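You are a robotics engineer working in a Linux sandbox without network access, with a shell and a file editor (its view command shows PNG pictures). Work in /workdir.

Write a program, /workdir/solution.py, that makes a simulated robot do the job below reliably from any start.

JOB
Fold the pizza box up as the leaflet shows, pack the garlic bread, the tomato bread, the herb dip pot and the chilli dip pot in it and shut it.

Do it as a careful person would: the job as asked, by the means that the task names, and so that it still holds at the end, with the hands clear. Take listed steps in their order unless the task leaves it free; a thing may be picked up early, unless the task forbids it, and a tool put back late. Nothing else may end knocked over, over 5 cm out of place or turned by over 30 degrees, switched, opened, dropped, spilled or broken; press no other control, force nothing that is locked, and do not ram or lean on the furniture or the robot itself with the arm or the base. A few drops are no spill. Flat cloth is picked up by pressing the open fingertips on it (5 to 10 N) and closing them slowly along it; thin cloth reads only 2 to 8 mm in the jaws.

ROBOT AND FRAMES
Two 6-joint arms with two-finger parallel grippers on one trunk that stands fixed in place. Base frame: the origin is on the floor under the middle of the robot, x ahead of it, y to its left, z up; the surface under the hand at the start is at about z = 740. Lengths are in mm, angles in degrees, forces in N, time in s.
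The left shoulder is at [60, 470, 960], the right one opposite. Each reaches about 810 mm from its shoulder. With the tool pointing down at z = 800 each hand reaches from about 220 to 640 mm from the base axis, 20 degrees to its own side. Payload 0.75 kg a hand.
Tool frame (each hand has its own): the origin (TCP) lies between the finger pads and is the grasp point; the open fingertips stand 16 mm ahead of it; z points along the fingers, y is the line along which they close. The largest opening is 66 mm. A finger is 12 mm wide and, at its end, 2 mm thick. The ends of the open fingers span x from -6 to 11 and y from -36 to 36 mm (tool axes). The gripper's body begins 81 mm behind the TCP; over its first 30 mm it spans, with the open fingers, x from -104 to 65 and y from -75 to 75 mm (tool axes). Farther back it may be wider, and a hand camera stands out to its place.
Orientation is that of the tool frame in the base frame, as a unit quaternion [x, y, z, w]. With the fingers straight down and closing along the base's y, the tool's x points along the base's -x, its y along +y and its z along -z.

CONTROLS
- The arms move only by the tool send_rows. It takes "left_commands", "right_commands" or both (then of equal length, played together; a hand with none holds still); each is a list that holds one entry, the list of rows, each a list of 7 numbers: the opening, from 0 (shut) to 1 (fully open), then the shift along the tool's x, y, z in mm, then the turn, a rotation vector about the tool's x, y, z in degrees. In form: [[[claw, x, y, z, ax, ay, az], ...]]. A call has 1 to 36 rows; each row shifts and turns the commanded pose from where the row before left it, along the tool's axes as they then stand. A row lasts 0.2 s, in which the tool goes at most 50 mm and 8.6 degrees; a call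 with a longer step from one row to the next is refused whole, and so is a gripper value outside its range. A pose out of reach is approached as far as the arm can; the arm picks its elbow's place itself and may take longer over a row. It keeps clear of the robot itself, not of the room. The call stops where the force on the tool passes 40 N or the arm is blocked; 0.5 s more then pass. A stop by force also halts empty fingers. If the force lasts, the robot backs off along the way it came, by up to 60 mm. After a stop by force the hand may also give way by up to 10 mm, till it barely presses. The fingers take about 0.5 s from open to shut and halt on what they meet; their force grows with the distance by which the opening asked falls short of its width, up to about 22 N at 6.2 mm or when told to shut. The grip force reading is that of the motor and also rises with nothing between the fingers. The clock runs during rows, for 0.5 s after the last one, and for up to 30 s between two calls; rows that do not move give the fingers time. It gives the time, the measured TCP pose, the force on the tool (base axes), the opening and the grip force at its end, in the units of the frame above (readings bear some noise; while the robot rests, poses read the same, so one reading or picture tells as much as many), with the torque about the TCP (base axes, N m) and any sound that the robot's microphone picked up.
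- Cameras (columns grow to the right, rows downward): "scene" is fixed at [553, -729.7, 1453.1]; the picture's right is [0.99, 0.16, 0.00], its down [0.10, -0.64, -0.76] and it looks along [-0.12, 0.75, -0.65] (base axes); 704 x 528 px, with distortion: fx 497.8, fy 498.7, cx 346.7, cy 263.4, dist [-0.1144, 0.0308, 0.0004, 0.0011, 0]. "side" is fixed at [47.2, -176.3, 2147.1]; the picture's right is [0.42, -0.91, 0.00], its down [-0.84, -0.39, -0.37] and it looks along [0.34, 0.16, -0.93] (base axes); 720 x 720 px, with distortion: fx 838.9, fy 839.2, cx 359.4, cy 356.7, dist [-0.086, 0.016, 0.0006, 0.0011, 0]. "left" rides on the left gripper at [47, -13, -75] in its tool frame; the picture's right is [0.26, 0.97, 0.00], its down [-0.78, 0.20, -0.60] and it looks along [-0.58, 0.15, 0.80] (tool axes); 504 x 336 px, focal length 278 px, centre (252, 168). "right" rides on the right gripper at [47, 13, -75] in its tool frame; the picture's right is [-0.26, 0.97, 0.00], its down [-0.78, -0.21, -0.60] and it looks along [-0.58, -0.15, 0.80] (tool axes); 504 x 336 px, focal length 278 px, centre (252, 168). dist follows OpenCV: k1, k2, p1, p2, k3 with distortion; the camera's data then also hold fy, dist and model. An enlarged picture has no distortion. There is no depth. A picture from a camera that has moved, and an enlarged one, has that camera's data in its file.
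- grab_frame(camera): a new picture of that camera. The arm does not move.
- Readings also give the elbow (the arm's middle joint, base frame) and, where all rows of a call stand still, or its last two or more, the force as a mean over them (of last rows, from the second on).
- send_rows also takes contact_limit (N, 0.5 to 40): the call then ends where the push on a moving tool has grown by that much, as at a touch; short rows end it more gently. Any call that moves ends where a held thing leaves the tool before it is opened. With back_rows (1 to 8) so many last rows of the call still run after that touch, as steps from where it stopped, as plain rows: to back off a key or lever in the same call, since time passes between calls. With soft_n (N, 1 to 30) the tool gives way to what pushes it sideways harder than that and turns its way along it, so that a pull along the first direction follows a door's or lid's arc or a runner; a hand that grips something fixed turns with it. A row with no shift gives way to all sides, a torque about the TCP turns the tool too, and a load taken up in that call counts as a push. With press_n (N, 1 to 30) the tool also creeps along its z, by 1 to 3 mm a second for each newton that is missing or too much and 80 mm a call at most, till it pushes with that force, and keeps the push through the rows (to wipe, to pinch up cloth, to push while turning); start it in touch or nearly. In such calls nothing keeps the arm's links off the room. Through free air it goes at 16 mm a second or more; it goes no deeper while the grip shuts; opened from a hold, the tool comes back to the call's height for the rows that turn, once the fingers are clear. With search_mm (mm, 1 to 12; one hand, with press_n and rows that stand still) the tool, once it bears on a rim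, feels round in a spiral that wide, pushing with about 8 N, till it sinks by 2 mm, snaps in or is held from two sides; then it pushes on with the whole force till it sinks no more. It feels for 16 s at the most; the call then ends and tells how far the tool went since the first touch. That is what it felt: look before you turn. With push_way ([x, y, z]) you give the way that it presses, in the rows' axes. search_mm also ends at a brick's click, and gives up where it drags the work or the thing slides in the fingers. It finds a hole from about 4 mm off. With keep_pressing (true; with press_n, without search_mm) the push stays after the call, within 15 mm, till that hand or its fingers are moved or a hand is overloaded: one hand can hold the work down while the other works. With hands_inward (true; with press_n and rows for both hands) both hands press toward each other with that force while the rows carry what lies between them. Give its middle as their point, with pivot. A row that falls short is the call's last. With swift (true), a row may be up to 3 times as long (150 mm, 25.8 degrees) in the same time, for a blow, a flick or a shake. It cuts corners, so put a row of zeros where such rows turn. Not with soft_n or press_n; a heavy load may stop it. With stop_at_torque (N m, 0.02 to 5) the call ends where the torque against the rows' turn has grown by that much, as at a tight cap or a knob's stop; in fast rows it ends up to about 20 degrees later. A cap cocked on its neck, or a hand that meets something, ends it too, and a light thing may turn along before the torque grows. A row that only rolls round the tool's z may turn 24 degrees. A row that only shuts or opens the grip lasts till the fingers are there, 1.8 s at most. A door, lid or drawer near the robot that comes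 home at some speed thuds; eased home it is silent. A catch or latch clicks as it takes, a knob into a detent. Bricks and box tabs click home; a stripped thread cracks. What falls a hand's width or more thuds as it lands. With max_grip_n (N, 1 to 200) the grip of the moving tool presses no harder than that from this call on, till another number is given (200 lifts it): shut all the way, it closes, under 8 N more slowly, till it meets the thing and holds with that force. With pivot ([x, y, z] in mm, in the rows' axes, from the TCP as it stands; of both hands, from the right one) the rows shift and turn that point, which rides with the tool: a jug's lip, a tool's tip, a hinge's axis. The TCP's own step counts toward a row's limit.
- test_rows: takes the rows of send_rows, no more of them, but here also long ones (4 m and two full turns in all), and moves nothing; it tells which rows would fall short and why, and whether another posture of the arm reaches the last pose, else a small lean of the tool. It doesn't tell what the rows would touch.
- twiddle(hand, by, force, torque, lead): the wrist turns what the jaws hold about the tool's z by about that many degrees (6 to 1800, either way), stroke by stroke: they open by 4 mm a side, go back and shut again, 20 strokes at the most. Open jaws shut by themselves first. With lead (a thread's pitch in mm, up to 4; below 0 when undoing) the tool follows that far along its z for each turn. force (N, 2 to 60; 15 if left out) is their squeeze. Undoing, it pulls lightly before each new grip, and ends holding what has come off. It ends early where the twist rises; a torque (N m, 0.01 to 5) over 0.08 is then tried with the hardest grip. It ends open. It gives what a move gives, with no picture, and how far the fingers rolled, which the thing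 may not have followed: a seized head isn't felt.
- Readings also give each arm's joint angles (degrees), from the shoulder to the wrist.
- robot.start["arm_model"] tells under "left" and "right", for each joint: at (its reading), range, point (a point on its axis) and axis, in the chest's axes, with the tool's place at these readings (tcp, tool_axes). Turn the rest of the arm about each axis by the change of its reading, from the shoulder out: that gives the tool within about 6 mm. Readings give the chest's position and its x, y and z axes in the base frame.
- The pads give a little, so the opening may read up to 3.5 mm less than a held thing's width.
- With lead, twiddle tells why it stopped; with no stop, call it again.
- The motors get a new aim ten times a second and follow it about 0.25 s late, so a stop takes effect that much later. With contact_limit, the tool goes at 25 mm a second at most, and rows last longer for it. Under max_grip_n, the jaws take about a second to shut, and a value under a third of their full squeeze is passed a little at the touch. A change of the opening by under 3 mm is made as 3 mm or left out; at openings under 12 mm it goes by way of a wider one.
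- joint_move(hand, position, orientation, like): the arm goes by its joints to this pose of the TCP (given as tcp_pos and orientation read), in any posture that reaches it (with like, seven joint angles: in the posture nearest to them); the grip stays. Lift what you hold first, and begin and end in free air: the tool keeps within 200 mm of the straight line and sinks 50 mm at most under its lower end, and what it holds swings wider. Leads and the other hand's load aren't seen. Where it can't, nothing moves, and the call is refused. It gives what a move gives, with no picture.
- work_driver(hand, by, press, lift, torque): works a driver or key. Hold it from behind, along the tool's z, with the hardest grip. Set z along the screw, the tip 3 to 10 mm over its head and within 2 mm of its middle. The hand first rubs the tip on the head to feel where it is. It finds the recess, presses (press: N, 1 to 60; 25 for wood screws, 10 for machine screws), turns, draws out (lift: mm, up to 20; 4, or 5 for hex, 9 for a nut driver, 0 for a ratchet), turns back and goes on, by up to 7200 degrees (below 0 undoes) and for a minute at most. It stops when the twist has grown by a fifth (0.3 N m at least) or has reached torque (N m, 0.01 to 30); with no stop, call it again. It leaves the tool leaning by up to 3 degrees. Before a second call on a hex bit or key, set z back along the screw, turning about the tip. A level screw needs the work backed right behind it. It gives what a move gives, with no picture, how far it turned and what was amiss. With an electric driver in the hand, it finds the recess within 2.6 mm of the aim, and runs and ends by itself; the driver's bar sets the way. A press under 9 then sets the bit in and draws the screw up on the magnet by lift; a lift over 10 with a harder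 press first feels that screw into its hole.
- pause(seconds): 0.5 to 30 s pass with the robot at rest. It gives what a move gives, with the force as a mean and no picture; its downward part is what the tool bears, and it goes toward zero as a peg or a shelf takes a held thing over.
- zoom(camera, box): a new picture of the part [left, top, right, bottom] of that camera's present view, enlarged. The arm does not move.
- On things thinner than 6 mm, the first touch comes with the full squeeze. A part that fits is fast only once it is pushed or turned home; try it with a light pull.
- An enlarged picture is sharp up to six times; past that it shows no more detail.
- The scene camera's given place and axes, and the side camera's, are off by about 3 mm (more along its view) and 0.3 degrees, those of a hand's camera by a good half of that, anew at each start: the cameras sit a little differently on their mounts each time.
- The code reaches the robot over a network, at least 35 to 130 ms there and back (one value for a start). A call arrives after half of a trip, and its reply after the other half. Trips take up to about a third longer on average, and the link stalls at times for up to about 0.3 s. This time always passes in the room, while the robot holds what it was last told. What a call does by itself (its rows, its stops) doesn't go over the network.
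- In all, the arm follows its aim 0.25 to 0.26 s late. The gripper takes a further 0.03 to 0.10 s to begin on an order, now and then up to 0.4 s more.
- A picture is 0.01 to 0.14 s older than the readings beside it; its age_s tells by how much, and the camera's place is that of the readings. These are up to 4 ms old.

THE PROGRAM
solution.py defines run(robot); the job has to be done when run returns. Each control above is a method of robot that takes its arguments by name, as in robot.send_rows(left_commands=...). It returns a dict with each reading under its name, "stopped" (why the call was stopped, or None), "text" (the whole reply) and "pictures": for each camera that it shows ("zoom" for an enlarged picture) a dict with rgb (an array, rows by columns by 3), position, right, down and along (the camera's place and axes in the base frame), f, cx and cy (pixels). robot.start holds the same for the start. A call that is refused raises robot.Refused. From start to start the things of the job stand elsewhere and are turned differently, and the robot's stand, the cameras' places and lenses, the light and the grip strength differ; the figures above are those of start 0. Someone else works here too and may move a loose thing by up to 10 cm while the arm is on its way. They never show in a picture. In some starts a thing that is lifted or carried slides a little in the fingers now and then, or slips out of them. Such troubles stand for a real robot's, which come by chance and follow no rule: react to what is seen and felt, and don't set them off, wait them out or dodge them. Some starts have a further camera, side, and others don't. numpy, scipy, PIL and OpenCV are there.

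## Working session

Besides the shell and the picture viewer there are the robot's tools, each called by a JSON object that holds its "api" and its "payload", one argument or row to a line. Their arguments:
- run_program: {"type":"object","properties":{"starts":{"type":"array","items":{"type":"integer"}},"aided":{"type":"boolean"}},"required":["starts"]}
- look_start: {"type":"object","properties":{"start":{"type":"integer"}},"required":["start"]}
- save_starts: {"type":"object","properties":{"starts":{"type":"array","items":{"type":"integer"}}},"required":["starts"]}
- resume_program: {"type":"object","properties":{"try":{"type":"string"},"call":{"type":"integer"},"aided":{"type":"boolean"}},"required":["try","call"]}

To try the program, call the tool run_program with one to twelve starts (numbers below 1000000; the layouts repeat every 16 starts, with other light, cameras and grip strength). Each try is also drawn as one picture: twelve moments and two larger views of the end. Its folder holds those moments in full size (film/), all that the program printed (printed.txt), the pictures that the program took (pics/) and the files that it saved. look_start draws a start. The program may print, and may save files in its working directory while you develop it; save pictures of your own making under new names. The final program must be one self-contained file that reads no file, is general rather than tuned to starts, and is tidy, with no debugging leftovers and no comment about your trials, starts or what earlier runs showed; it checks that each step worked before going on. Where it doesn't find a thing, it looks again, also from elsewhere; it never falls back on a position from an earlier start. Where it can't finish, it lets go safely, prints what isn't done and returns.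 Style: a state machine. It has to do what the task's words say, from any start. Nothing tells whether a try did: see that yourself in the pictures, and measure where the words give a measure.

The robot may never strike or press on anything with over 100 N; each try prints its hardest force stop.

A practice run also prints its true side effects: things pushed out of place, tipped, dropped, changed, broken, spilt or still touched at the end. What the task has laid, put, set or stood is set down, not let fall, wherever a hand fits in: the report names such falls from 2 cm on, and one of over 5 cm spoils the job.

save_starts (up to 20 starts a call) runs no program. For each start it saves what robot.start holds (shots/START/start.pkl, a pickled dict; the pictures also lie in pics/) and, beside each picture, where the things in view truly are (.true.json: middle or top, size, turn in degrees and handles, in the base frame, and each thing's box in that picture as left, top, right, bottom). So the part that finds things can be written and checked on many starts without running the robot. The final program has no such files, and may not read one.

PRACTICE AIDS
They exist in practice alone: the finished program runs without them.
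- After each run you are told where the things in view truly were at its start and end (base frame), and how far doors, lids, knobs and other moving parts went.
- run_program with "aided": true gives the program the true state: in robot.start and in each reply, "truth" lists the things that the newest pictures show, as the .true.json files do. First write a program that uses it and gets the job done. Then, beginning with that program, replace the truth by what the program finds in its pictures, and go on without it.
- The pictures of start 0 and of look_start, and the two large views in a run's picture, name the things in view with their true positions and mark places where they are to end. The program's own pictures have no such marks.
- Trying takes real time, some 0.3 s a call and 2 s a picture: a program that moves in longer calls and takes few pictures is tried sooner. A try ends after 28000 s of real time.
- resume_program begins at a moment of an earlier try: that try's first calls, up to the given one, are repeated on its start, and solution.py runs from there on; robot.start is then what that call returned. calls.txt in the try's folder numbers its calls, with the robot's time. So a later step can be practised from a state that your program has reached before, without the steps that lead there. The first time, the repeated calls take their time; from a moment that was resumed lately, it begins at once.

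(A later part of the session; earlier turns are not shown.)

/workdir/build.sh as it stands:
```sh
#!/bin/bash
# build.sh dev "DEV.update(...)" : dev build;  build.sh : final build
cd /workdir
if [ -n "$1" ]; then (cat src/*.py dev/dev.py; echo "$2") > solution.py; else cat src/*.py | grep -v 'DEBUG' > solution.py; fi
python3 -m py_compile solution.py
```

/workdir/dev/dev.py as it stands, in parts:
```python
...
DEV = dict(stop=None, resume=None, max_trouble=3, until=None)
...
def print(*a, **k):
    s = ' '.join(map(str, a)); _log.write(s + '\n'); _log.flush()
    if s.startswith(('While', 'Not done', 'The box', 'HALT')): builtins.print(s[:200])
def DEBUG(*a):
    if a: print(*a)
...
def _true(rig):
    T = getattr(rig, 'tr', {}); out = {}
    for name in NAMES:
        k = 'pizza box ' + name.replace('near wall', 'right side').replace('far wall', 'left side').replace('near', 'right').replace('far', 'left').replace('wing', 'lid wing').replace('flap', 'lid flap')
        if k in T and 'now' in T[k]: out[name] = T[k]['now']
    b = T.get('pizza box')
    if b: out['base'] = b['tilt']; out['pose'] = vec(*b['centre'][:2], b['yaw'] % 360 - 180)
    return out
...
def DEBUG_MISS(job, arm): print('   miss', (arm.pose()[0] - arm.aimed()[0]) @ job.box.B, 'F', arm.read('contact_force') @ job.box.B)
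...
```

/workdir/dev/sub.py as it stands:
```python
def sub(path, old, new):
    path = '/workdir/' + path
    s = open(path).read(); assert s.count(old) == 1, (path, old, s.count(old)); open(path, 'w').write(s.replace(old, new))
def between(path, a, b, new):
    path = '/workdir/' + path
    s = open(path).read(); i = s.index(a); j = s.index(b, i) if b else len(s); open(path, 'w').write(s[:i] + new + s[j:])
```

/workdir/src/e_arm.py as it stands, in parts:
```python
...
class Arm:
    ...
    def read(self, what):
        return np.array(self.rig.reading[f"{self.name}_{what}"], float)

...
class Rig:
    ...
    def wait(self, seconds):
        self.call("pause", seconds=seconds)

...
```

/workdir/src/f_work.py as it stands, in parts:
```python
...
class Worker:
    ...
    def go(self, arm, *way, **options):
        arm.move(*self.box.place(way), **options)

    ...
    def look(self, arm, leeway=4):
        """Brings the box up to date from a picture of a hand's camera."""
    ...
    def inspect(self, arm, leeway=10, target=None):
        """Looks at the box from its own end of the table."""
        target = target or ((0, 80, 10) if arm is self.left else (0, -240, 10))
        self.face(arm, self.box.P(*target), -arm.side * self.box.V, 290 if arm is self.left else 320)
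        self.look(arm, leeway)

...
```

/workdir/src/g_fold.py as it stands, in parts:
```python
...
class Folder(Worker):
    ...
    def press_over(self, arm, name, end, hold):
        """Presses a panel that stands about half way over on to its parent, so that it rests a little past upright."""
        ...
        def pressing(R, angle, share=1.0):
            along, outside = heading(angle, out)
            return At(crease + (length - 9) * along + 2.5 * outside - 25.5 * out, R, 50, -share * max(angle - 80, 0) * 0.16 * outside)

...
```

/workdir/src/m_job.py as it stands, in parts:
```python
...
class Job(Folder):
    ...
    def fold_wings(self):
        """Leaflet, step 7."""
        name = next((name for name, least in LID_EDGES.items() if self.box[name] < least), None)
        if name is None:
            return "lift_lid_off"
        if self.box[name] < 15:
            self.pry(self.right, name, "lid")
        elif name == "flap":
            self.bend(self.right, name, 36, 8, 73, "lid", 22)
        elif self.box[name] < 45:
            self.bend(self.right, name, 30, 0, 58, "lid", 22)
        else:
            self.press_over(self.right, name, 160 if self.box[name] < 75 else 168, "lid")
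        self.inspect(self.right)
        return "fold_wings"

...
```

```bash
cd /workdir && python3 - <<'EOF'
import glob,cv2,numpy as np
ims=[]
for s in range(270,282):
    fs=sorted(glob.glob(f'runs/154_start{s}/pics/*_right.png'))
    p=[cv2.resize(cv2.imread(f)[10:320,60:400],(250,228)) for f in fs[-2:]]
    im=np.hstack(p); cv2.putText(im,str(s),(4,18),0,0.6,(255,255,255),2); ims.append(im)
cv2.imwrite('/tmp/m.png',np.vstack([np.hstack(ims[i:i+3]) for i in range(0,12,3)]))
EOF
grep -n "def press_over" -A42 src/g_fold.py; grep -n "LID_EDGES =" -B1 -A2 src/*.py
```

```text
104:    def press_over(self, arm, name, end, hold):
105-        """Presses a panel that stands about half way over on to its parent, so that it rests a little past upright."""
106-        (crease, length), out = CREASES[name], PANELS[name][1]
107-
108-        def pressing(R, angle, share=1.0):
109-            along, outside = heading(angle, out)
110-            return At(crease + (length - 9) * along + 2.5 * outside - 25.5 * out, R, 50, -share * max(angle - 80, 0) * 0.16 * outside)
111-
112-        def behind(R):
113-            edge = length * cos(min(self.box[name], 80)) + 8
114-            return At(crease + (edge - 25.5) * out + max((length - 7) * sin(self.box[name]) - 7, 8) * Z, R, 50)
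115-
116-        R = self.prepare(on_box(arm, across(out), lambda R: [behind(R), pressing(R, 90), pressing(R, end)]), hold)
117-        self.unsure[name] = (0.66 * end - 10, 12)
118-        self.go(arm, behind(R))
119-        self.go(arm, *(pressing(R, angle) for angle in np.linspace(80, end, 10)), step=6)
120-        DEBUG_MISS(self, arm)
121-        self.rig.wait(8)
122-        self.go(arm, *(pressing(R, angle, 0.5) for angle in np.linspace(end, 70, 8)[1:]))
123-        arm.leave()
124-
125-    def ear_move(self, arm, name):
126-        """Pinching an ear from above and turning the hand about its crease."""
127-        out, ahead = SIDES[name.split()[0]] * X, PANELS[name][1]
128-
129-        def turned(posture, angle, gap=None):
130-            flip, lean, tilt = posture
131-            T = turn(cross(out, ahead), angle)
132-            R = turn(Y, -tilt) @ turn(X, lean) @ T @ axes(flip * ahead)
133-            slack, inward = 6 + 30 * abs(R[2, 1]), T @ -out
134-            p = (91.5 + 28.5 * cos(self.box[PANELS[name][0]])) * out + 93.2 * ahead + 30 * Z + 44 * T @ ahead + inward * (slack - 3) / 4 + 16 * R[:, 2]
135-            return At(p, R, gap or slack, inward * angle / 100)
136-
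137-        options = [(0.6 * abs(lean) + tilt, (flip, lean * -arm.side, tilt))
138-                   for flip in (1, -1) for lean in (0, 8, 16, 24, 30, -10) for tilt in (0, 8)]
139-        return on_box(arm, options, lambda posture: [turned(posture, min(self.box[name], 0), 30)] + [
140-            turned(posture, angle) for angle in (30, 60, 90, 120, 152)]), turned
141-
142-    def turn_ear(self, arm, name, hold):
143-        move, turned = self.ear_move(arm, name)
144-        posture = self.prepare(move, hold, inset=72)
145-        start, wall = min(self.box[name], 90), PANELS[name][0]
146-        self.go(arm, turned(posture, start, 30)._replace(push=NO_PUSH))
src/g_fold.py-7-# The least angle for each. The wings have to clear the side walls, while the flap has to stay springy.
src/g_fold.py:8:LID_EDGES = {"far wing": 89, "near wing": 89, "flap": 62}
src/g_fold.py-9-# Only friction lifts a flat panel's edge. If it slips off, the outer finger dips lower, or the hand rolls more slowly.
src/g_fold.py-10-BRISK, SLOW = np.linspace(3.5, 44.5, 8), np.r_[0:14:1.5, 16, 20:45:4.9]
```

View /tmp/m.png

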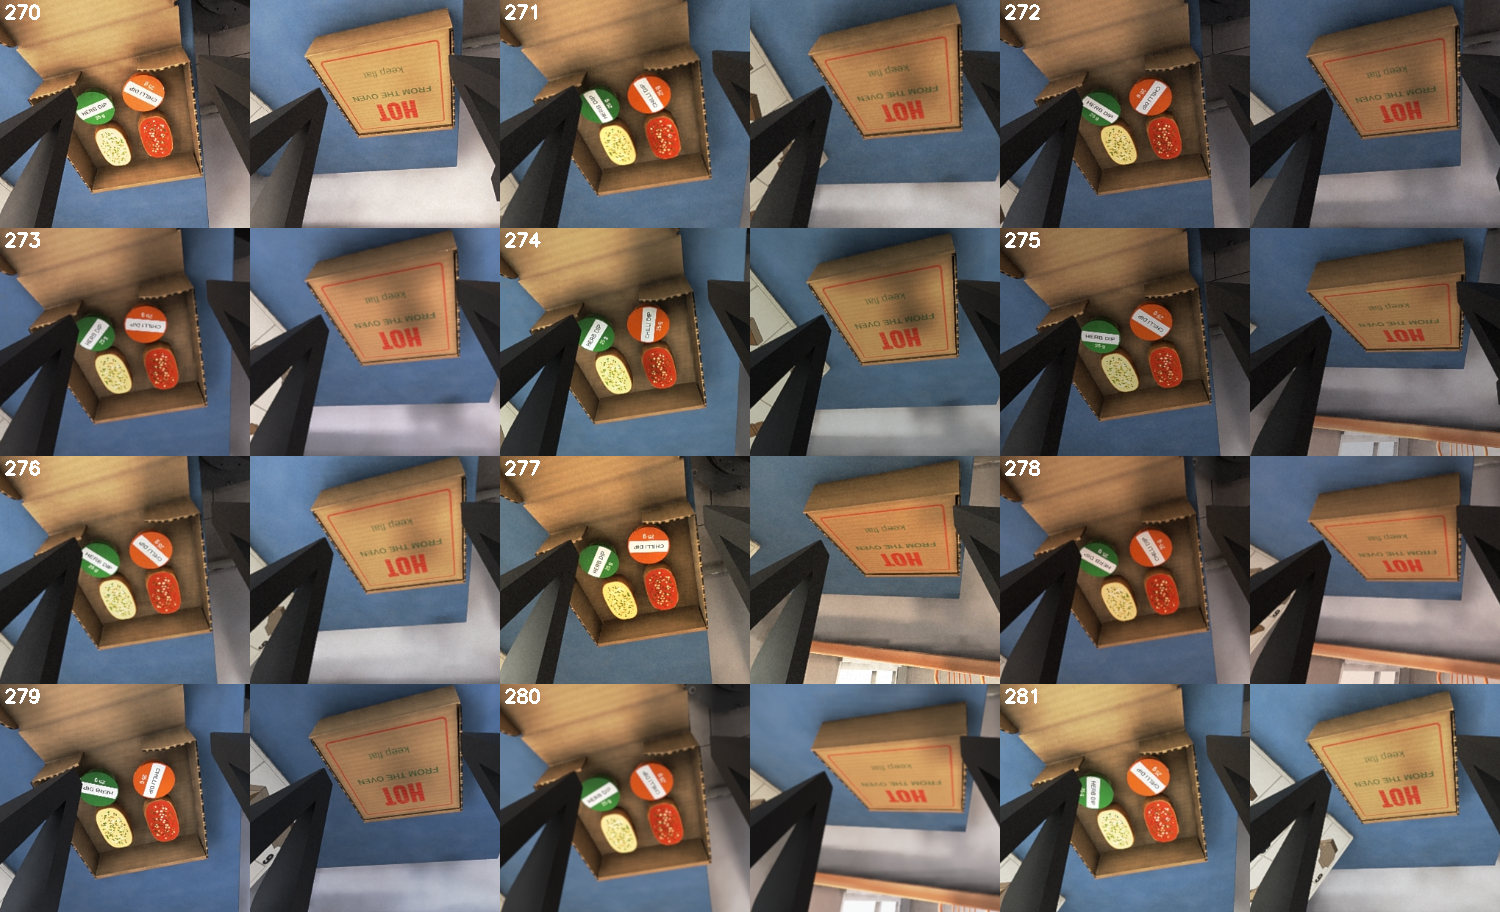

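```bash
cd /workdir && awk '/== fold_wings/{f=1} /== pack/{f=0} f' runs/142_start5042/log.txt | cut -c1-150 | head -60; grep -n "def DEBUG_SNAP" -A14 dev/dev.py; grep -n "def _angles\|def truth\|def _truth" -A10 dev/dev.py | head -40
```

```text
== fold_wings @477 t=1055 real=698
   posture right 10 5
  look 479 r 1.00/101 [369.  122.1  -0. ] err  
   w 59.7 46.4 46.4
  look 496 r 0.98/222 [367.  121.    0.5] err  fWg 5
== fold_wings @496 t=1084 real=719
   posture right 10 5
  look 498 r 1.00/114 [369.7 121.5  -0. ] err  
   w 58.2 46.8 46.8
  look 514 r 0.98/224 [367.4 120.2   0. ] err  fWg 29
== fold_wings @514 t=1112 real=741
  look 520 r 1.00/44 [366.9 119.5   0.3] err  tip 6 BW 0 lid 0
   w 2.4
  look 529 r 0.96/226 [369.  117.9  -1.1] err  fWg 62
== fold_wings @529 t=1147 real=764
  look 531 r 0.98/44 [369.3 118.8  -1.1] err  
   miss [-2.9 -5.3 -7.1] F [ 3. -0. 10.]
  look 539 r 0.97/231 [369.2 118.1  -1.1] err  fWg 104
== fold_wings @539 t=1178 real=785
slide [369.2 118.1  -1.1] to [400. 140.   0.]
  look 543 l 0.90/27 [369.4 119.4  -0.9] err  BW 15 lid -2
   pinch the front wall 8.5
  look 551 l 0.97/119 [401.1 141.4  -0.3] err  
  look 555 r 1.00/30 [400.8 140.1  -0.5] err  tip 6
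   w 59.2 47.9 47.9
  look 572 r 0.95/231 [401.  139.5  -0.2] err  nWg 20
== fold_wings @572 t=1242 real=822
  look 574 r 1.00/28 [401.8 139.6  -0.5] err  
   w 1.9
  look 583 r 0.95/233 [400.8 139.5  -0.1] err  nWg 61
== fold_wings @583 t=1268 real=839
  look 585 r 1.00/31 [400.8 140.1  -0.3] err  
   miss [-1.3 -1.4 -6.2] F [-1.4  1.3  5.9]
  look 593 r 0.96/258 [400.7 139.9  -0.1] err  nWg 103
== fold_wings @593 t=1299 real=856
  look 595 r 1.00/55 [400.3 140.   -0.2] err  
   w 1.8
  look 604 r 0.96/275 [400.9 137.9  -1. ] err  flap 79
== fold_wings @604 t=1329 real=876
== lift_lid_off @604 t=1329 real=876
  look 608 r 0.98/331 [400.8 138.8  -1. ] err  BW 3 lid -1
   posture right 12 10
  look 613 r 0.99/174 [400.7 139.7  -1. ] err  
   prop (-10, 0.4)
   pinch the wing 2.1
== lift_lid_off @620 t=1372 real=904
  look 624 r 0.97/268 [400.6 139.8  -1.3] err  BW 22 lid 1 nWg 94
64:def DEBUG_SNAP(job, tag):
65-    if not hasattr(job.rig, 'tr'): return
66-    T = {}
67-    for cam in ('side', 'scene'): snap(job, job.box.P(0, -50, 80), 190, cam); T.update(_true(job.rig))
68-    print('  snap', job.rig.n, tag, T.get('pose'), ' '.join(f"{SHORT[k]} {T[k]:.0f}" for k in NAMES if k in T and 'ear' not in k))
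69-def tell(job, tag, arm=None, at=(0, 60, 30), half=150, cams=('side',)):
70-    T = {}
71-    for cam in cams: snap(job, job.box.P(*at), half, cam); T.update(_true(job.rig))
72-    s = f"{job.rig.n} {tag} {T.get('pose')} " + ' '.join(f"{SHORT[k]} {T[k]:.0f}" for k in NAMES if k in T and abs(T[k]) > 0.6)
73-    if arm: s += f" | p{(arm.pose()[0] - job.box.origin) @ job.box.B} d{(arm.pose()[0] - arm.aimed()[0]) @ job.box.B} w{arm.width()} F{(arm.read('contact_force') @ job.box.B).round()}"
74-    print(s)
75-def DEBUG_TELL(job, *a, **k):
76-    if hasattr(job.rig, 'tr'): tell(job, *a, **k)
77-def DEBUG_SURVEY(job, seen): print('survey', job.box.state[:3], seen.share, seen.count, _true(job.rig).get('pose'))
78-def DEBUG_ROOM(job, found):
```

```bash
cd /workdir && python3 - <<'EOF'
exec(open('/workdir/dev/sub.py').read())
sub('src/g_fold.py','def press_over(self, arm, name, end, hold):','def press_over(self, arm, name, end, hold, seconds=8):')
sub('src/g_fold.py','''        DEBUG_MISS(self, arm)
        self.rig.wait(8)
        self.go(arm, *(pressing(R, angle, 0.5)''','''        DEBUG_MISS(self, arm)
        self.rig.wait(seconds)
        self.go(arm, *(pressing(R, angle, 0.5)''')
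EOF
cat > exp/wing.py <<'EOF'
def exp(job):
    for sec in (0.5, 1):
        job.press_over(job.right, 'far wing', 160, 'lid', sec); job.inspect(job.right); print('after', sec, job.box['far wing'], _true(job.rig).get('far wing'))
        job.rig.wait(20); job.look(job.right); print('later', _true(job.rig).get('far wing'))
DEV.update(resume=('142_start5042', 529), exp=exp)
EOF
./build.sh dev "$(cat exp/wing.py)"; grep -n "def _true" -A10 dev/dev.py
```

```text
33:def _true(rig):
34-    T = getattr(rig, 'tr', {}); out = {}
35-    for name in NAMES:
36-        k = 'pizza box ' + name.replace('near wall', 'right side').replace('far wall', 'left side').replace('near', 'right').replace('far', 'left').replace('wing', 'lid wing').replace('flap', 'lid flap')
37-        if k in T and 'now' in T[k]: out[name] = T[k]['now']
38-    b = T.get('pizza box')
39-    if b: out['base'] = b['tilt']; out['pose'] = vec(*b['centre'][:2], b['yaw'] % 360 - 180)
40-    return out
41-def _plain(v): return dict(rgb=v.rgb, p=v.p, R=v.R, f=v.f, c=v.c, dist=v.dist, doubt=v.doubt, gain=v.gain)
42-_vinit = View.__init__
43-def _vi(self, picture, gain=1): _vinit(self, picture, gain); self.gain = gain
```

{"api": "resume_program", "payload": {
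  "try": "142_start5042",
  "call": 529,
  "aided": true
}}

```text
start 5042: the program ran to its end; ended at 1235 s after 24 calls; force stops 1, the hardest at 40 N; side effects: pizza lid is still touched; picture: runs/155_start5042/film.png
truly, at the start (base frame, mm): pizza box middle [411.0, 154.0, 741.0], turned 159.0 degrees; garlic bread middle [466.0, 466.0, 750.0], turned -105.0 degrees; pizza box inside top [410.0, 153.0, 743.0], turned 159.0 degrees; tomato bread middle [671.0, 419.0, 750.0], turned -102.0 degrees; herb dip pot middle [401.0, -296.0, 751.0], turned -76.0 degrees; chilli dip pot middle [588.0, -284.0, 751.0], turned -108.0 degrees; pizza box lid middle [328.0, -67.0, 741.0], turned to 0.0 degrees (shut 90.0, open 0.0); pizza box left lid wing middle [426.0, -107.0, 741.0], turned to 0.0 degrees (shut 90.0, open 0.0); pizza box back wall middle [369.0, 41.0, 741.0], turned to -0.0 degrees (shut 90.0, open 0.0); pizza box right lid wing middle [228.0, -33.0, 741.0], turned to 0.0 degrees (shut 90.0, open 0.0); pizza box lid flap middle [289.0, -171.0, 741.0], turned to 0.0 degrees (shut 90.0, open 0.0); pizza box left back ear middle [477.0, 1.0, 741.0], turned to 0.0 degrees (shut 90.0, open 0.0); pizza box right back ear middle [261.0, 82.0, 741.0], turned to 0.0 degrees (shut 90.0, open 0.0); pizza box right front ear middle [346.0, 309.0, 741.0], turned to -0.0 degrees (shut 90.0, open 0.0); pizza box front wall middle [453.0, 267.0, 741.0], turned to -0.0 degrees (shut 90.0, open 0.0); pizza box wall top middle [463.0, 293.0, 741.0], turned to 0.0 degrees (shut 90.0, open 0.0)
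truly, at the end (base frame, mm): pizza box middle [362.0, 123.0, 744.0], turned 178.0 degrees; garlic bread middle [466.0, 466.0, 750.0], turned -105.0 degrees; pizza box inside top [362.0, 122.0, 745.0], turned 178.0 degrees; tomato bread middle [671.0, 419.0, 750.0], turned -102.0 degrees; herb dip pot middle [401.0, -296.0, 751.0], turned -76.0 degrees; chilli dip pot middle [588.0, -284.0, 751.0], turned -108.0 degrees; pizza box back wall middle [358.0, 3.0, 741.0], turned to 1.3 degrees (shut 90.0, open 0.0); pizza box left back ear middle [424.0, 27.0, 766.0], turned to 87.6 degrees (shut 90.0, open 0.0); pizza box lid middle [355.0, -113.0, 741.0], turned to 0.1 degrees (shut 90.0, open 0.0); pizza box right back ear middle [294.0, 31.0, 766.0], turned to 89.1 degrees (shut 90.0, open 0.0); pizza box left lid wing middle [438.0, -118.0, 760.0], turned to 99.5 degrees (shut 90.0, open 0.0); pizza box right lid wing middle [249.0, -113.0, 742.0], turned to 0.5 degrees (shut 90.0, open 0.0); pizza box left side middle [453.0, 120.0, 768.0], turned to 89.2 degrees (shut 90.0, open 0.0); pizza box right side middle [270.0, 125.0, 768.0], turned to 89.6 degrees (shut 90.0, open 0.0); pizza box lid flap middle [351.0, -221.0, 751.0], turned to 29.0 degrees (shut 90.0, open 0.0); pump barrel middle [355.0, -382.0, 794.0], turned -90.0 degrees
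truly, parts that move: pizza box lid turns from 90 (shut) to 0 (open) degrees: 0 at the start, -1.1 to 4.5 on the way, 0.1 at the end; pizza box left lid wing turns from 90 (shut) to 0 (open) degrees: 0 at the start, 0 to 172 on the way, 99.5 at the end; pizza box back wall turns from 90 (shut) to 0 (open) degrees: -0 at the start, -0.8 to 85.1 on the way, 1.3 at the end; pizza box right lid wing turns from 90 (shut) to 0 (open) degrees: 0 at the start, 0 to 0.5 on the way, 0.5 at the end; pizza box lid flap turns from 90 (shut) to 0 (open) degrees: 0 at the start, -26 to 67.2 on the way, 29 at the end; pizza box left back ear turns from 90 (shut) to 0 (open) degrees: 0 at the start, -26.6 to 149.3 on the way, 87.6 at the end; pizza box right back ear turns from 90 (shut) to 0 (open) degrees: 0 at the start, -43.6 to 151.2 on the way, 89.1 at the end; pizza box right front ear turns from 90 (shut) to 0 (open) degrees: -0 at the start, -43.6 to 151.4 on the way, 89.6 at the end
HALT
```

```bash
cd /workdir; cut -c1-200 runs/155_start5042/log.txt; cat runs/155_start5042/calls.txt | tail -24 | tr '\n' ';'
```

```text
resume 142_start5042 529
  look 531 r 0.98/43 [369.6 118.7  -1.1] err [ 8.6 -4.3 -0.1] 
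   miss [-2.8 -5.  -7.1] F [4.6 1.  9.1]
  look 539 r 0.96/229 [369.2 118.   -1.2] err [ 7.2 -5.   0.8] fWg 95/93
after 0.5 94.78996329944822 93.4
  look 541 r 0.96/230 [369.3 117.7  -1.2] err [ 7.3 -5.3  0.8] 
later 93.4
  look 543 r 0.96/52 [370.1 119.2  -1.3] err [ 8.1 -3.8  0.7] 
   miss [-5.5 -3.8 -6.8] F [ 2.9 -0.  12.6]
  look 551 r 0.96/230 [369.4 117.9  -1.3] err [ 7.4 -5.1  0.7] fWg 101/100
after 1 100.80784563755573 99.5
  look 553 r 0.96/232 [369.  118.   -1.2] err [ 7.  -5.   0.8] 
later 99.5
HALT
530 1153.5 s send_rows;531 1153.6 s grab_frame;532 1154.4 s send_rows;533 1155.6 s send_rows;534 1158.8 s send_rows;535 1159.8 s pause;536 1161.8 s send_rows;537 1163.7 s send_rows;538 1170.1 s send_rows;539 1170.1 s grab_frame;540 1190.9 s pause;541 1191.0 s grab_frame;542 1197.4 s send_rows;543 1197.5 s grab_frame;544 1198.8 s send_rows;545 1200.0 s send_rows;546 1202.8 s send_rows;547 1204.3 s pause;548 1206.3 s send_rows;549 1208.1 s send_rows;550 1214.5 s send_rows;551 1214.5 s grab_frame;552 1235.3 s pause;553 1235.4 s grab_frame;
```

```bash
cd /workdir && python3 - <<'EOF'
exec(open('/workdir/dev/sub.py').read())
sub('src/m_job.py','''            self.press_over(self.right, name, 160 if self.box[name] < 75 else 168, "lid")
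''','''            # The near wing is held down longer, as it gives way again when the lid is lifted by it.
            self.press_over(self.right, name, 160 if self.box[name] < 75 else 168, "lid", 8 if name == "near wing" else 0.7)
''')
EOF
./build.sh && grep -c "DEBUG\|open(\|pickle\|truth\|DEV" solution.py; rm -rf backup/src_156; cp -r src backup/src_156; cp solution.py backup/solution_156.py; diff backup/solution_154.py solution.py; grep -n "#" solution.py | cut -c1-170
```

```text
0
1490c1490
<     def press_over(self, arm, name, end, hold):
---
>     def press_over(self, arm, name, end, hold, seconds=8):
1506c1506
<         self.rig.wait(8)
---
>         self.rig.wait(seconds)
2015c2015,2016
<             self.press_over(self.right, name, 160 if self.box[name] < 75 else 168, "lid")
---
>             # The near wing is held down longer, as it gives way again when the lid is lifted by it.
>             self.press_over(self.right, name, 160 if self.box[name] < 75 else 168, "lid", 8 if name == "near wing" else 0.7)
31:# ------------------------------------------------------------------ geometry
96:# ---------------------------------------------------------------- kinematics
165:# ------------------------------------------------------------------- cameras
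167:# The logarithms of the blue table's red and blue over its green.
280:# ------------------------------------------------------------------- the box
294:# Each panel's parent, its way out from the crease, and its outline, which begins on that crease.
295:# Base and back wall both have their angle taken from the table, as the base can tip about their crease.
296:# In the flat blank, u runs across it to the far side and v along it from the lid to the front wall.
316:# The angles at which the tabs keep the double front wall.
446:# ------------------------------------------------- finding the box in pictures
591:# ------------------------------------------------------ the things to be packed
593:# Length, width and height, and the place in the box.
691:# ------------------------------------------------------------------ the room
748:# ---------------------------------------------------------------------- arms
753:# A station: place, axes, opening, push, the longest step and the fewest rows on the way there,
754:# and how much more room than usual the hand is to leave the box.
760:# The hand as balls (place from the fingertips, radius): first the shut fingers, then the body.
1039:# ------------------------------------------------- planning, looking and holding
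1041:# A move that one arm may make in several postures. `options` lists (cost, posture), `way(posture, box)`
1042:# gives its stations in the room, and the balls from index `shun` on have to keep clear of the box.
1048:# The share of the way by which dragged card stays behind the fingers.
1050:# The least that the jaws read with both layers of the front wall between them.
1111:    # Planning
1267:            # A pinch works the inner wall up a little, and a push takes it down again.
1274:    # Looking
1326:    # Holding and getting ready
1391:# ------------------------------------------------------------------- folding
1393:# Where on its crease each panel is worked, and how far it reaches from there.
1397:# The least angle for each. The wings have to clear the side walls, while the flap has to stay springy.
1399:# Only friction lifts a flat panel's edge. If it slips off, the outer finger dips lower, or the hand rolls more slowly.
1456:        # The pressing fingertip digs into the card, and comes out of it as the hand rolls back.
1608:                # An inner wall that has been rolled before is too limp to draw the front wall up.
1813:# ------------------------------------------------------------------- the job
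1815:# The hand's turn about the vertical, its pitch and roll, and the camera's distance from the blank.
1818:# The turn of the hand's heading, the camera's distance, how far from a thing's last place it seeks, and the least match.
1822:# The states in their order, each with what it achieves and how often it may be entered.
1970:            # From the front its three creases are hard to tell apart, so the next look measures them again.
2015:            # The near wing is held down longer, as it gives way again when the lid is lifted by it.
2033:        # In the box, fingers that lean farther would bear on the front wall or bend an ear back.
2121:        # The hand may have nudged the box on its way down.
```

{"api": "run_program", "payload": {
  "starts": [282,283,284,285,286,287,288,289,290,291,292,293]
}}

```text
start 282: the program ran to its end; ended at 1706 s after 765 calls; force stops 0; side effects: none; picture: runs/156_start282/film.png
truly, at the start (base frame, mm): pizza box middle [397.0, 153.0, 741.0], turned -175.0 degrees; garlic bread middle [433.0, 509.0, 750.0], turned -121.0 degrees; pizza box inside top [397.0, 152.0, 743.0], turned -175.0 degrees; tomato bread middle [650.0, 405.0, 750.0], turned -75.0 degrees; herb dip pot middle [345.0, -288.0, 751.0], turned -86.0 degrees; chilli dip pot middle [631.0, -300.0, 751.0], turned -127.0 degrees; pizza box right lid wing middle [313.0, -95.0, 741.0], turned to 0.0 degrees (shut 90.0, open 0.0); pizza box lid middle [418.0, -82.0, 741.0], turned to 0.0 degrees (shut 90.0, open 0.0); pizza box inner wall middle [381.0, 328.0, 741.0], turned to 0.0 degrees (shut 90.0, open 0.0); pizza box wall top middle [384.0, 301.0, 741.0], turned to -0.0 degrees (shut 90.0, open 0.0); pizza box left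 front ear middle [501.0, 286.0, 741.0], turned to -0.0 degrees (shut 90.0, open 0.0); pizza box right back ear middle [293.0, 23.0, 741.0], turned to 0.0 degrees (shut 90.0, open 0.0); pizza box front wall middle [386.0, 274.0, 741.0], turned to -0.0 degrees (shut 90.0, open 0.0); pizza box back wall middle [408.0, 33.0, 741.0], turned to -0.0 degrees (shut 90.0, open 0.0); pizza box lid flap middle [428.0, -192.0, 741.0], turned to 0.0 degrees (shut 90.0, open 0.0); pizza box left lid wing middle [524.0, -76.0, 741.0], turned to 0.0 degrees (shut 90.0, open 0.0)
truly, at the end (base frame, mm): pizza box middle [423.0, 144.0, 741.0], turned -179.0 degrees; garlic bread middle [454.0, 178.0, 753.0], turned -178.0 degrees; pizza box inside top [423.0, 142.0, 743.0], turned -179.0 degrees; tomato bread middle [387.0, 173.0, 753.0], turned 1.0 degrees; herb dip pot middle [459.0, 95.0, 754.0], turned 5.0 degrees; chilli dip pot middle [386.0, 92.0, 754.0], turned -36.0 degrees; pump barrel middle [355.0, -382.0, 794.0], turned -90.0 degrees; pump barrel middle [355.0, -492.0, 794.0], turned -90.0 degrees; pump plunger middle [355.0, -438.0, 811.0], turned -90.0 degrees; pump plunger middle [355.0, -548.0, 811.0], turned -90.0 degrees; pizza box wall top middle [421.0, 238.0, 790.0], turned to 90.3 degrees (shut 90.0, open 0.0); pizza box right front ear middle [359.0, 237.0, 766.0], turned to 89.6 degrees (shut 90.0, open 0.0); pizza box front wall middle [421.0, 241.0, 766.0], turned to 89.4 degrees (shut 90.0, open 0.0); pizza box inner wall middle [421.0, 234.0, 766.0], turned to 88.9 degrees (shut 90.0, open 0.0); pizza box lid flap middle [421.0, 229.0, 770.0], turned to 86.9 degrees (shut 90.0, open 0.0); sauce jar middle [520.0, -545.0, 780.0], turned -93.0 degrees
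truly, parts that move: pizza box right lid wing turns from 90 (shut) to 0 (open) degrees: 0 at the start, 0 to 168.6 on the way, 88.3 at the end; pizza box lid turns from 90 (shut) to 0 (open) degrees: 0 at the start, -14.5 to 93.3 on the way, 92.7 at the end; pizza box inner wall turns from 90 (shut) to 0 (open) degrees: 0 at the start, -2.7 to 105.7 on the way, 88.9 at the end; pizza box wall top turns from 90 (shut) to 0 (open) degrees: -0 at the start, -0.1 to 97.2 on the way, 90.3 at the end; pizza box left front ear turns from 90 (shut) to 0 (open) degrees: -0 at the start, -24.7 to 153 on the way, 89.6 at the end; pizza box right back ear turns from 90 (shut) to 0 (open) degrees: 0 at the start, -46.5 to 152.1 on the way, 89.5 at the end; pizza box front wall turns from 90 (shut) to 0 (open) degrees: -0 at the start, -0.2 to 90.5 on the way, 89.4 at the end; pizza box back wall turns from 90 (shut) to 0 (open) degrees: -0 at the start, -0.8 to 90.6 on the way, 87.4 at the end
The box is folded, packed and shut.

start 283: the program ran to its end; ended at 1739 s after 779 calls; force stops 2, the hardest at 40 N; side effects: none; picture: runs/156_start283/film.png
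truly, at the start (base frame, mm): pizza box middle [455.0, 139.0, 741.0], turned 177.0 degrees; garlic bread middle [490.0, 423.0, 750.0], turned -106.0 degrees; pizza box inside top [455.0, 138.0, 743.0], turned 177.0 degrees; tomato bread middle [626.0, 489.0, 750.0], turned -109.0 degrees; herb dip pot middle [522.0, -303.0, 751.0], turned -86.0 degrees; chilli dip pot middle [690.0, -156.0, 751.0], turned -111.0 degrees; pizza box right front ear middle [346.0, 268.0, 741.0], turned to -0.0 degrees (shut 90.0, open 0.0); pizza box front wall middle [461.0, 260.0, 741.0], turned to -0.0 degrees (shut 90.0, open 0.0); pizza box wall top middle [463.0, 287.0, 741.0], turned to -0.0 degrees (shut 90.0, open 0.0); pizza box right side middle [339.0, 146.0, 741.0], turned to 0.0 degrees (shut 90.0, open 0.0); pizza box inner wall middle [464.0, 314.0, 741.0], turned to 0.0 degrees (shut 90.0, open 0.0); pizza box right lid wing middle [336.0, -94.0, 741.0], turned to 0.0 degrees (shut 90.0, open 0.0); pizza box left front ear middle [577.0, 255.0, 741.0], turned to -0.0 degrees (shut 90.0, open 0.0); pizza box right back ear middle [333.0, 26.0, 741.0], turned to 0.0 degrees (shut 90.0, open 0.0); pizza box left side middle [570.0, 133.0, 741.0], turned to 0.0 degrees (shut 90.0, open 0.0); pizza box back wall middle [448.0, 19.0, 741.0], turned to -0.0 degrees (shut 90.0, open 0.0)
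truly, at the end (base frame, mm): pizza box middle [418.0, 181.0, 741.0], turned -179.0 degrees; garlic bread middle [450.0, 210.0, 753.0], turned 1.0 degrees; pizza box inside top [418.0, 180.0, 743.0], turned -179.0 degrees; tomato bread middle [379.0, 210.0, 753.0], turned 1.0 degrees; herb dip pot middle [454.0, 133.0, 754.0], turned -145.0 degrees; chilli dip pot middle [386.0, 126.0, 754.0], turned -52.0 degrees; pump barrel middle [455.0, -492.0, 794.0], turned -90.0 degrees; pump plunger middle [455.0, -438.0, 811.0], turned -90.0 degrees; pump barrel middle [455.0, -382.0, 794.0], turned -90.0 degrees; pump plunger middle [455.0, -548.0, 811.0], turned -90.0 degrees; pizza box wall top middle [417.0, 275.0, 790.0], turned to 90.6 degrees (shut 90.0, open 0.0); pizza box right front ear middle [354.0, 274.0, 766.0], turned to 89.6 degrees (shut 90.0, open 0.0); pizza box front wall middle [417.0, 278.0, 766.0], turned to 89.4 degrees (shut 90.0, open 0.0); pizza box inner wall middle [417.0, 271.0, 766.0], turned to 88.6 degrees (shut 90.0, open 0.0); pizza box lid flap middle [417.0, 267.0, 768.0], turned to 86.5 degrees (shut 90.0, open 0.0); pizza box left front ear middle [479.0, 276.0, 766.0], turned to 89.6 degrees (shut 90.0, open 0.0)
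truly, parts that move: pizza box right front ear turns from 90 (shut) to 0 (open) degrees: -0 at the start, -40.1 to 153.5 on the way, 89.6 at the end; pizza box front wall turns from 90 (shut) to 0 (open) degrees: -0 at the start, -0.1 to 90.5 on the way, 89.4 at the end; pizza box wall top turns from 90 (shut) to 0 (open) degrees: -0 at the start, -0.1 to 97.4 on the way, 90.6 at the end; pizza box right side turns from 90 (shut) to 0 (open) degrees: 0 at the start, 0 to 149.6 on the way, 89.5 at the end; pizza box inner wall turns from 90 (shut) to 0 (open) degrees: 0 at the start, -3.8 to 107.7 on the way, 88.6 at the end; pizza box right lid wing turns from 90 (shut) to 0 (open) degrees: 0 at the start, 0 to 172 on the way, 94 at the end; pizza box left front ear turns from 90 (shut) to 0 (open) degrees: -0 at the start, -28.1 to 153.7 on the way, 89.6 at the end; pizza box right back ear turns from 90 (shut) to 0 (open) degrees: 0 at the start, -40 to 151.4 on the way, 89.4 at the end
While raising the side walls: stopped in row 1 (left hand): the force on the tool passed its limit at 40 N (the readings are from after the stop); the commanded pose is now the measured one
While raising the front wall: stopped in row 1 (right hand): the force on the tool passed its limit at 40 N (the readings are from after the stop); the commanded pose is now the measured one
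The box is folded, packed and shut.

start 284: the program ran to its end; ended at 1710 s after 750 calls; force stops 1, the hardest at 40 N; side effects: none; picture: runs/156_start284/film.png
truly, at the start (base frame, mm): pizza box middle [445.0, 136.0, 741.0], turned -179.0 degrees; garlic bread middle [468.0, 416.0, 750.0], turned -82.0 degrees; pizza box inside top [445.0, 135.0, 743.0], turned -179.0 degrees; tomato bread middle [679.0, 422.0, 750.0], turned -118.0 degrees; herb dip pot middle [532.0, -312.0, 751.0], turned -111.0 degrees; chilli dip pot middle [697.0, -290.0, 751.0], turned -123.0 degrees; pizza box right front ear middle [327.0, 256.0, 741.0], turned to -0.0 degrees (shut 90.0, open 0.0); pizza box right side middle [329.0, 134.0, 741.0], turned to 0.0 degrees (shut 90.0, open 0.0); pizza box front wall middle [442.0, 257.0, 741.0], turned to -0.0 degrees (shut 90.0, open 0.0); pizza box wall top middle [441.0, 285.0, 741.0], turned to -0.0 degrees (shut 90.0, open 0.0); pizza box inner wall middle [441.0, 312.0, 741.0], turned to 0.0 degrees (shut 90.0, open 0.0); pizza box right lid wing middle [345.0, -105.0, 741.0], turned to 0.0 degrees (shut 90.0, open 0.0); pizza box right back ear middle [332.0, 14.0, 741.0], turned to 0.0 degrees (shut 90.0, open 0.0); pizza box back wall middle [448.0, 16.0, 741.0], turned to -0.0 degrees (shut 90.0, open 0.0); pizza box left front ear middle [558.0, 262.0, 741.0], turned to -0.0 degrees (shut 90.0, open 0.0); pizza box left side middle [561.0, 139.0, 741.0], turned to 0.0 degrees (shut 90.0, open 0.0)
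truly, at the end (base frame, mm): pizza box middle [419.0, 214.0, 741.0], turned -178.0 degrees; garlic bread middle [452.0, 236.0, 753.0], turned -179.0 degrees; pizza box inside top [419.0, 212.0, 743.0], turned -178.0 degrees; tomato bread middle [384.0, 245.0, 753.0], turned -177.0 degrees; herb dip pot middle [456.0, 164.0, 754.0], turned -169.0 degrees; chilli dip pot middle [389.0, 158.0, 754.0], turned -31.0 degrees; pump barrel middle [455.0, -492.0, 794.0], turned -90.0 degrees; pump plunger middle [455.0, -438.0, 811.0], turned -90.0 degrees; pump barrel middle [455.0, -382.0, 794.0], turned -90.0 degrees; pizza box wall top middle [416.0, 308.0, 790.0], turned to 89.5 degrees (shut 90.0, open 0.0); pump plunger middle [455.0, -548.0, 811.0], turned -90.0 degrees; pizza box right front ear middle [353.0, 306.0, 766.0], turned to 89.6 degrees (shut 90.0, open 0.0); pizza box front wall middle [415.0, 311.0, 766.0], turned to 89.4 degrees (shut 90.0, open 0.0); pizza box inner wall middle [416.0, 304.0, 766.0], turned to 89.6 degrees (shut 90.0, open 0.0); pizza box lid flap middle [416.0, 299.0, 766.0], turned to 86.0 degrees (shut 90.0, open 0.0); pizza box left front ear middle [478.0, 310.0, 766.0], turned to 89.6 degrees (shut 90.0, open 0.0)
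truly, parts that move: pizza box right front ear turns from 90 (shut) to 0 (open) degrees: -0 at the start, -43.4 to 149.1 on the way, 89.6 at the end; pizza box right side turns from 90 (shut) to 0 (open) degrees: 0 at the start, 0 to 150.4 on the way, 89.6 at the end; pizza box front wall turns from 90 (shut) to 0 (open) degrees: -0 at the start, -0.1 to 90.5 on the way, 89.4 at the end; pizza box wall top turns from 90 (shut) to 0 (open) degrees: -0 at the start, -0.1 to 97.3 on the way, 89.5 at the end; pizza box inner wall turns from 90 (shut) to 0 (open) degrees: 0 at the start, -5.1 to 105 on the way, 89.6 at the end; pizza box right lid wing turns from 90 (shut) to 0 (open) degrees: 0 at the start, 0 to 166.3 on the way, 94.4 at the end; pizza box right back ear turns from 90 (shut) to 0 (open) degrees: 0 at the start, -43.3 to 148.7 on the way, 89.4 at the end; pizza box back wall turns from 90 (shut) to 0 (open) degrees: -0 at the start, -1.2 to 90.5 on the way, 87.5 at the end
While raising back wall and lid: stopped in row 6 (left hand): the force on the tool passed its limit at 40 N (the readings are from after the stop); the commanded pose is now the measured one
The box is folded, packed and shut.

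start 285: the program ran to its end; ended at 792 s after 340 calls; force stops 0; side effects: none; picture: runs/156_start285/film.png
truly, at the start (base frame, mm): pizza box middle [445.0, 60.0, 741.0], turned 147.0 degrees; garlic bread middle [399.0, 368.0, 750.0], turned -75.0 degrees; pizza box inside top [444.0, 59.0, 743.0], turned 147.0 degrees; tomato bread middle [520.0, 385.0, 750.0], turned -117.0 degrees; herb dip pot middle [445.0, -292.0, 751.0], turned -77.0 degrees; chilli dip pot middle [638.0, -287.0, 751.0], turned -108.0 degrees; pizza box lid middle [316.0, -138.0, 741.0], turned to 0.0 degrees (shut 90.0, open 0.0); pizza box back wall middle [379.0, -41.0, 741.0], turned to -0.0 degrees (shut 90.0, open 0.0); pizza box right front ear middle [415.0, 226.0, 741.0], turned to -0.0 degrees (shut 90.0, open 0.0); pizza box right side middle [348.0, 123.0, 741.0], turned to 0.0 degrees (shut 90.0, open 0.0); pizza box right lid wing middle [226.0, -83.0, 741.0], turned to 0.0 degrees (shut 90.0, open 0.0); pizza box right back ear middle [283.0, 22.0, 741.0], turned to 0.0 degrees (shut 90.0, open 0.0); pizza box left lid wing middle [403.0, -198.0, 741.0], turned to 0.0 degrees (shut 90.0, open 0.0); pizza box left back ear middle [476.0, -104.0, 741.0], turned to 0.0 degrees (shut 90.0, open 0.0); pizza box front wall middle [511.0, 161.0, 741.0], turned to -0.0 degrees (shut 90.0, open 0.0); pizza box wall top middle [526.0, 184.0, 741.0], turned to -0.0 degrees (shut 90.0, open 0.0)
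truly, at the end (base frame, mm): pizza box middle [445.0, 60.0, 741.0], turned 147.0 degrees; garlic bread middle [399.0, 368.0, 750.0], turned -75.0 degrees; pizza box inside top [444.0, 59.0, 743.0], turned 147.0 degrees; tomato bread middle [520.0, 385.0, 750.0], turned -117.0 degrees; herb dip pot middle [445.0, -292.0, 751.0], turned -77.0 degrees; chilli dip pot middle [638.0, -287.0, 751.0], turned -108.0 degrees; pump barrel middle [355.0, -492.0, 794.0], turned -90.0 degrees; pump plunger middle [355.0, -438.0, 811.0], turned -90.0 degrees; pump barrel middle [355.0, -382.0, 794.0], turned -90.0 degrees; pump plunger middle [355.0, -548.0, 811.0], turned -90.0 degrees; sauce jar middle [520.0, -545.0, 780.0], turned -93.0 degrees; pump lid middle [511.0, -416.0, 768.0], turned -86.0 degrees; pizza box lid flap middle [255.0, -231.0, 741.0], turned to 0.0 degrees (shut 90.0, open 0.0); pizza box right front ear middle [415.0, 226.0, 741.0], turned to -0.0 degrees (shut 90.0, open 0.0); pizza box left lid wing middle [403.0, -198.0, 741.0], turned to 0.0 degrees (shut 90.0, open 0.0); drip tray middle [310.0, -735.0, 749.0], turned -88.0 degrees
truly, parts that move: pizza box lid turns from 90 (shut) to 0 (open) degrees: 0 at the start, 0 to 0 on the way, 0 at the end; pizza box back wall turns from 90 (shut) to 0 (open) degrees: -0 at the start, -0 to -0 on the way, -0 at the end; pizza box right front ear turns from 90 (shut) to 0 (open) degrees: -0 at the start, -0 to -0 on the way, -0 at the end; pizza box right side turns from 90 (shut) to 0 (open) degrees: 0 at the start, 0 to 0 on the way, 0 at the end; pizza box right lid wing turns from 90 (shut) to 0 (open) degrees: 0 at the start, 0 to 0 on the way, 0 at the end; pizza box right back ear turns from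 90 (shut) to 0 (open) degrees: 0 at the start, 0 to 0 on the way, 0 at the end; pizza box left lid wing turns from 90 (shut) to 0 (open) degrees: 0 at the start, 0 to 0 on the way, 0 at the end; pizza box left back ear turns from 90 (shut) to 0 (open) degrees: 0 at the start, 0 to 0 on the way, 0 at the end
alls: there is no place for the box that suits the next move
While raising the side walls: there is no place for the box that suits the next move
While raising the side walls: there is no place for the box that suits the next move
While raising the side walls: there is no place for the box that suits the next move
While raising the side walls: there is no place for the box that suits the next move
While raising the side walls: there is no place for the box that suits the next move
While raising the side walls: there is no place for the box that suits the next move
While raising the side walls: there is no place for the box that suits the next move
While raising the side walls: there is no place for the box that suits the next move
While raising the side walls: there is no place for the box that suits the next move
While raising the side walls: there is no place for the box that suits the next move
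While raising the side walls: there is no place for the box that suits the next move
While raising the side walls: there is no place for the box that suits the next move
While raising the side walls: there is no place for the box that suits the next move
While raising the side walls: there is no place for the box that suits the next move
While raising the side walls: there is no place for the box that suits the next move
While raising the side walls: there is no place for the box that suits the next move
While raising the side walls: there is no place for the box that suits the next move
While raising the side walls: there is no place for the box that suits the next move
While raising the side walls: there is no place for the box that suits the next move
While raising the side walls: there is no place for the box that suits the next move
While raising the side walls: there is no place for the box that suits the next move
While raising the side walls: there is no place for the box that suits the next move
While raising the side walls: there is no place for the box that suits the next move
While raising the side walls: there is no place for the box that suits the next move
While raising the side walls: there is no place for the box that suits the next move
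Not done: raising the side walls, folding the ears in, raising the front wall, locking the inner wall, raising back wall and lid, folding wings and flap, lifting the lid off the table, packing, drawing a thing within reach, bringing the lid over, shutting the lid, pressing the tabs home once more, the last check

start 286: the program ran to its end; ended at 1595 s after 724 calls; force stops 0; side effects: none; picture: runs/156_start286/film.png
truly, at the start (base frame, mm): pizza box middle [455.0, 100.0, 741.0], turned 163.0 degrees; garlic bread middle [469.0, 411.0, 750.0], turned -103.0 degrees; pizza box inside top [454.0, 99.0, 743.0], turned 163.0 degrees; tomato bread middle [616.0, 493.0, 750.0], turned -100.0 degrees; herb dip pot middle [501.0, -279.0, 751.0], turned -78.0 degrees; chilli dip pot middle [679.0, -256.0, 751.0], turned -104.0 degrees; pizza box lid middle [386.0, -126.0, 741.0], turned to 0.0 degrees (shut 90.0, open 0.0); pizza box right lid wing middle [283.0, -98.0, 741.0], turned to 0.0 degrees (shut 90.0, open 0.0); pizza box back wall middle [419.0, -15.0, 741.0], turned to -0.0 degrees (shut 90.0, open 0.0); pizza box right back ear middle [309.0, 19.0, 741.0], turned to 0.0 degrees (shut 90.0, open 0.0); pizza box lid flap middle [353.0, -232.0, 741.0], turned to 0.0 degrees (shut 90.0, open 0.0); pizza box right front ear middle [380.0, 251.0, 741.0], turned to -0.0 degrees (shut 90.0, open 0.0); pizza box left lid wing middle [486.0, -160.0, 741.0], turned to 0.0 degrees (shut 90.0, open 0.0); pizza box front wall middle [490.0, 216.0, 741.0], turned to -0.0 degrees (shut 90.0, open 0.0); pizza box wall top middle [498.0, 242.0, 741.0], turned to -0.0 degrees (shut 90.0, open 0.0); pizza box inner wall middle [506.0, 268.0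, 741.0], turned to 0.0 degrees (shut 90.0, open 0.0)
truly, at the end (base frame, mm): pizza box middle [377.0, 228.0, 741.0], turned -180.0 degrees; garlic bread middle [411.0, 253.0, 753.0], turned 180.0 degrees; pizza box inside top [377.0, 227.0, 743.0], turned -180.0 degrees; tomato bread middle [342.0, 259.0, 753.0], turned 1.0 degrees; herb dip pot middle [410.0, 175.0, 754.0], turned -138.0 degrees; chilli dip pot middle [342.0, 177.0, 754.0], turned -44.0 degrees; pump barrel middle [405.0, -492.0, 794.0], turned -90.0 degrees; pump plunger middle [405.0, -438.0, 811.0], turned -90.0 degrees; pump barrel middle [405.0, -382.0, 794.0], turned -90.0 degrees; pizza box wall top middle [377.0, 322.0, 790.0], turned to 89.6 degrees (shut 90.0, open 0.0); pump plunger middle [405.0, -548.0, 811.0], turned -90.0 degrees; pizza box right front ear middle [314.0, 322.0, 766.0], turned to 89.6 degrees (shut 90.0, open 0.0); pizza box front wall middle [377.0, 325.0, 766.0], turned to 89.4 degrees (shut 90.0, open 0.0); pizza box lid flap middle [377.0, 314.0, 769.0], turned to 86.8 degrees (shut 90.0, open 0.0); pizza box inner wall middle [377.0, 318.0, 766.0], turned to 89.5 degrees (shut 90.0, open 0.0); pizza box left front ear middle [439.0, 322.0, 766.0], turned to 89.6 degrees (shut 90.0, open 0.0)
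truly, parts that move: pizza box lid turns from 90 (shut) to 0 (open) degrees: 0 at the start, -14.9 to 93.4 on the way, 92.8 at the end; pizza box right lid wing turns from 90 (shut) to 0 (open) degrees: 0 at the start, 0 to 165.6 on the way, 90.1 at the end; pizza box back wall turns from 90 (shut) to 0 (open) degrees: -0 at the start, -2.3 to 90.6 on the way, 87.4 at the end; pizza box right back ear turns from 90 (shut) to 0 (open) degrees: 0 at the start, -29.7 to 153.7 on the way, 89.5 at the end; pizza box lid flap turns from 90 (shut) to 0 (open) degrees: 0 at the start, -25.5 to 126.1 on the way, 86.8 at the end; pizza box right front ear turns from 90 (shut) to 0 (open) degrees: -0 at the start, -29.7 to 152.9 on the way, 89.6 at the end; pizza box left lid wing turns from 90 (shut) to 0 (open) degrees: 0 at the start, 0 to 172 on the way, 93.7 at the end; pizza box front wall turns from 90 (shut) to 0 (open) degrees: -0 at the start, -0.2 to 90.5 on the way, 89.4 at the end
The box is folded, packed and shut.

start 287: the program ran to its end; ended at 1505 s after 689 calls; force stops 0; side effects: none; picture: runs/156_start287/film.png
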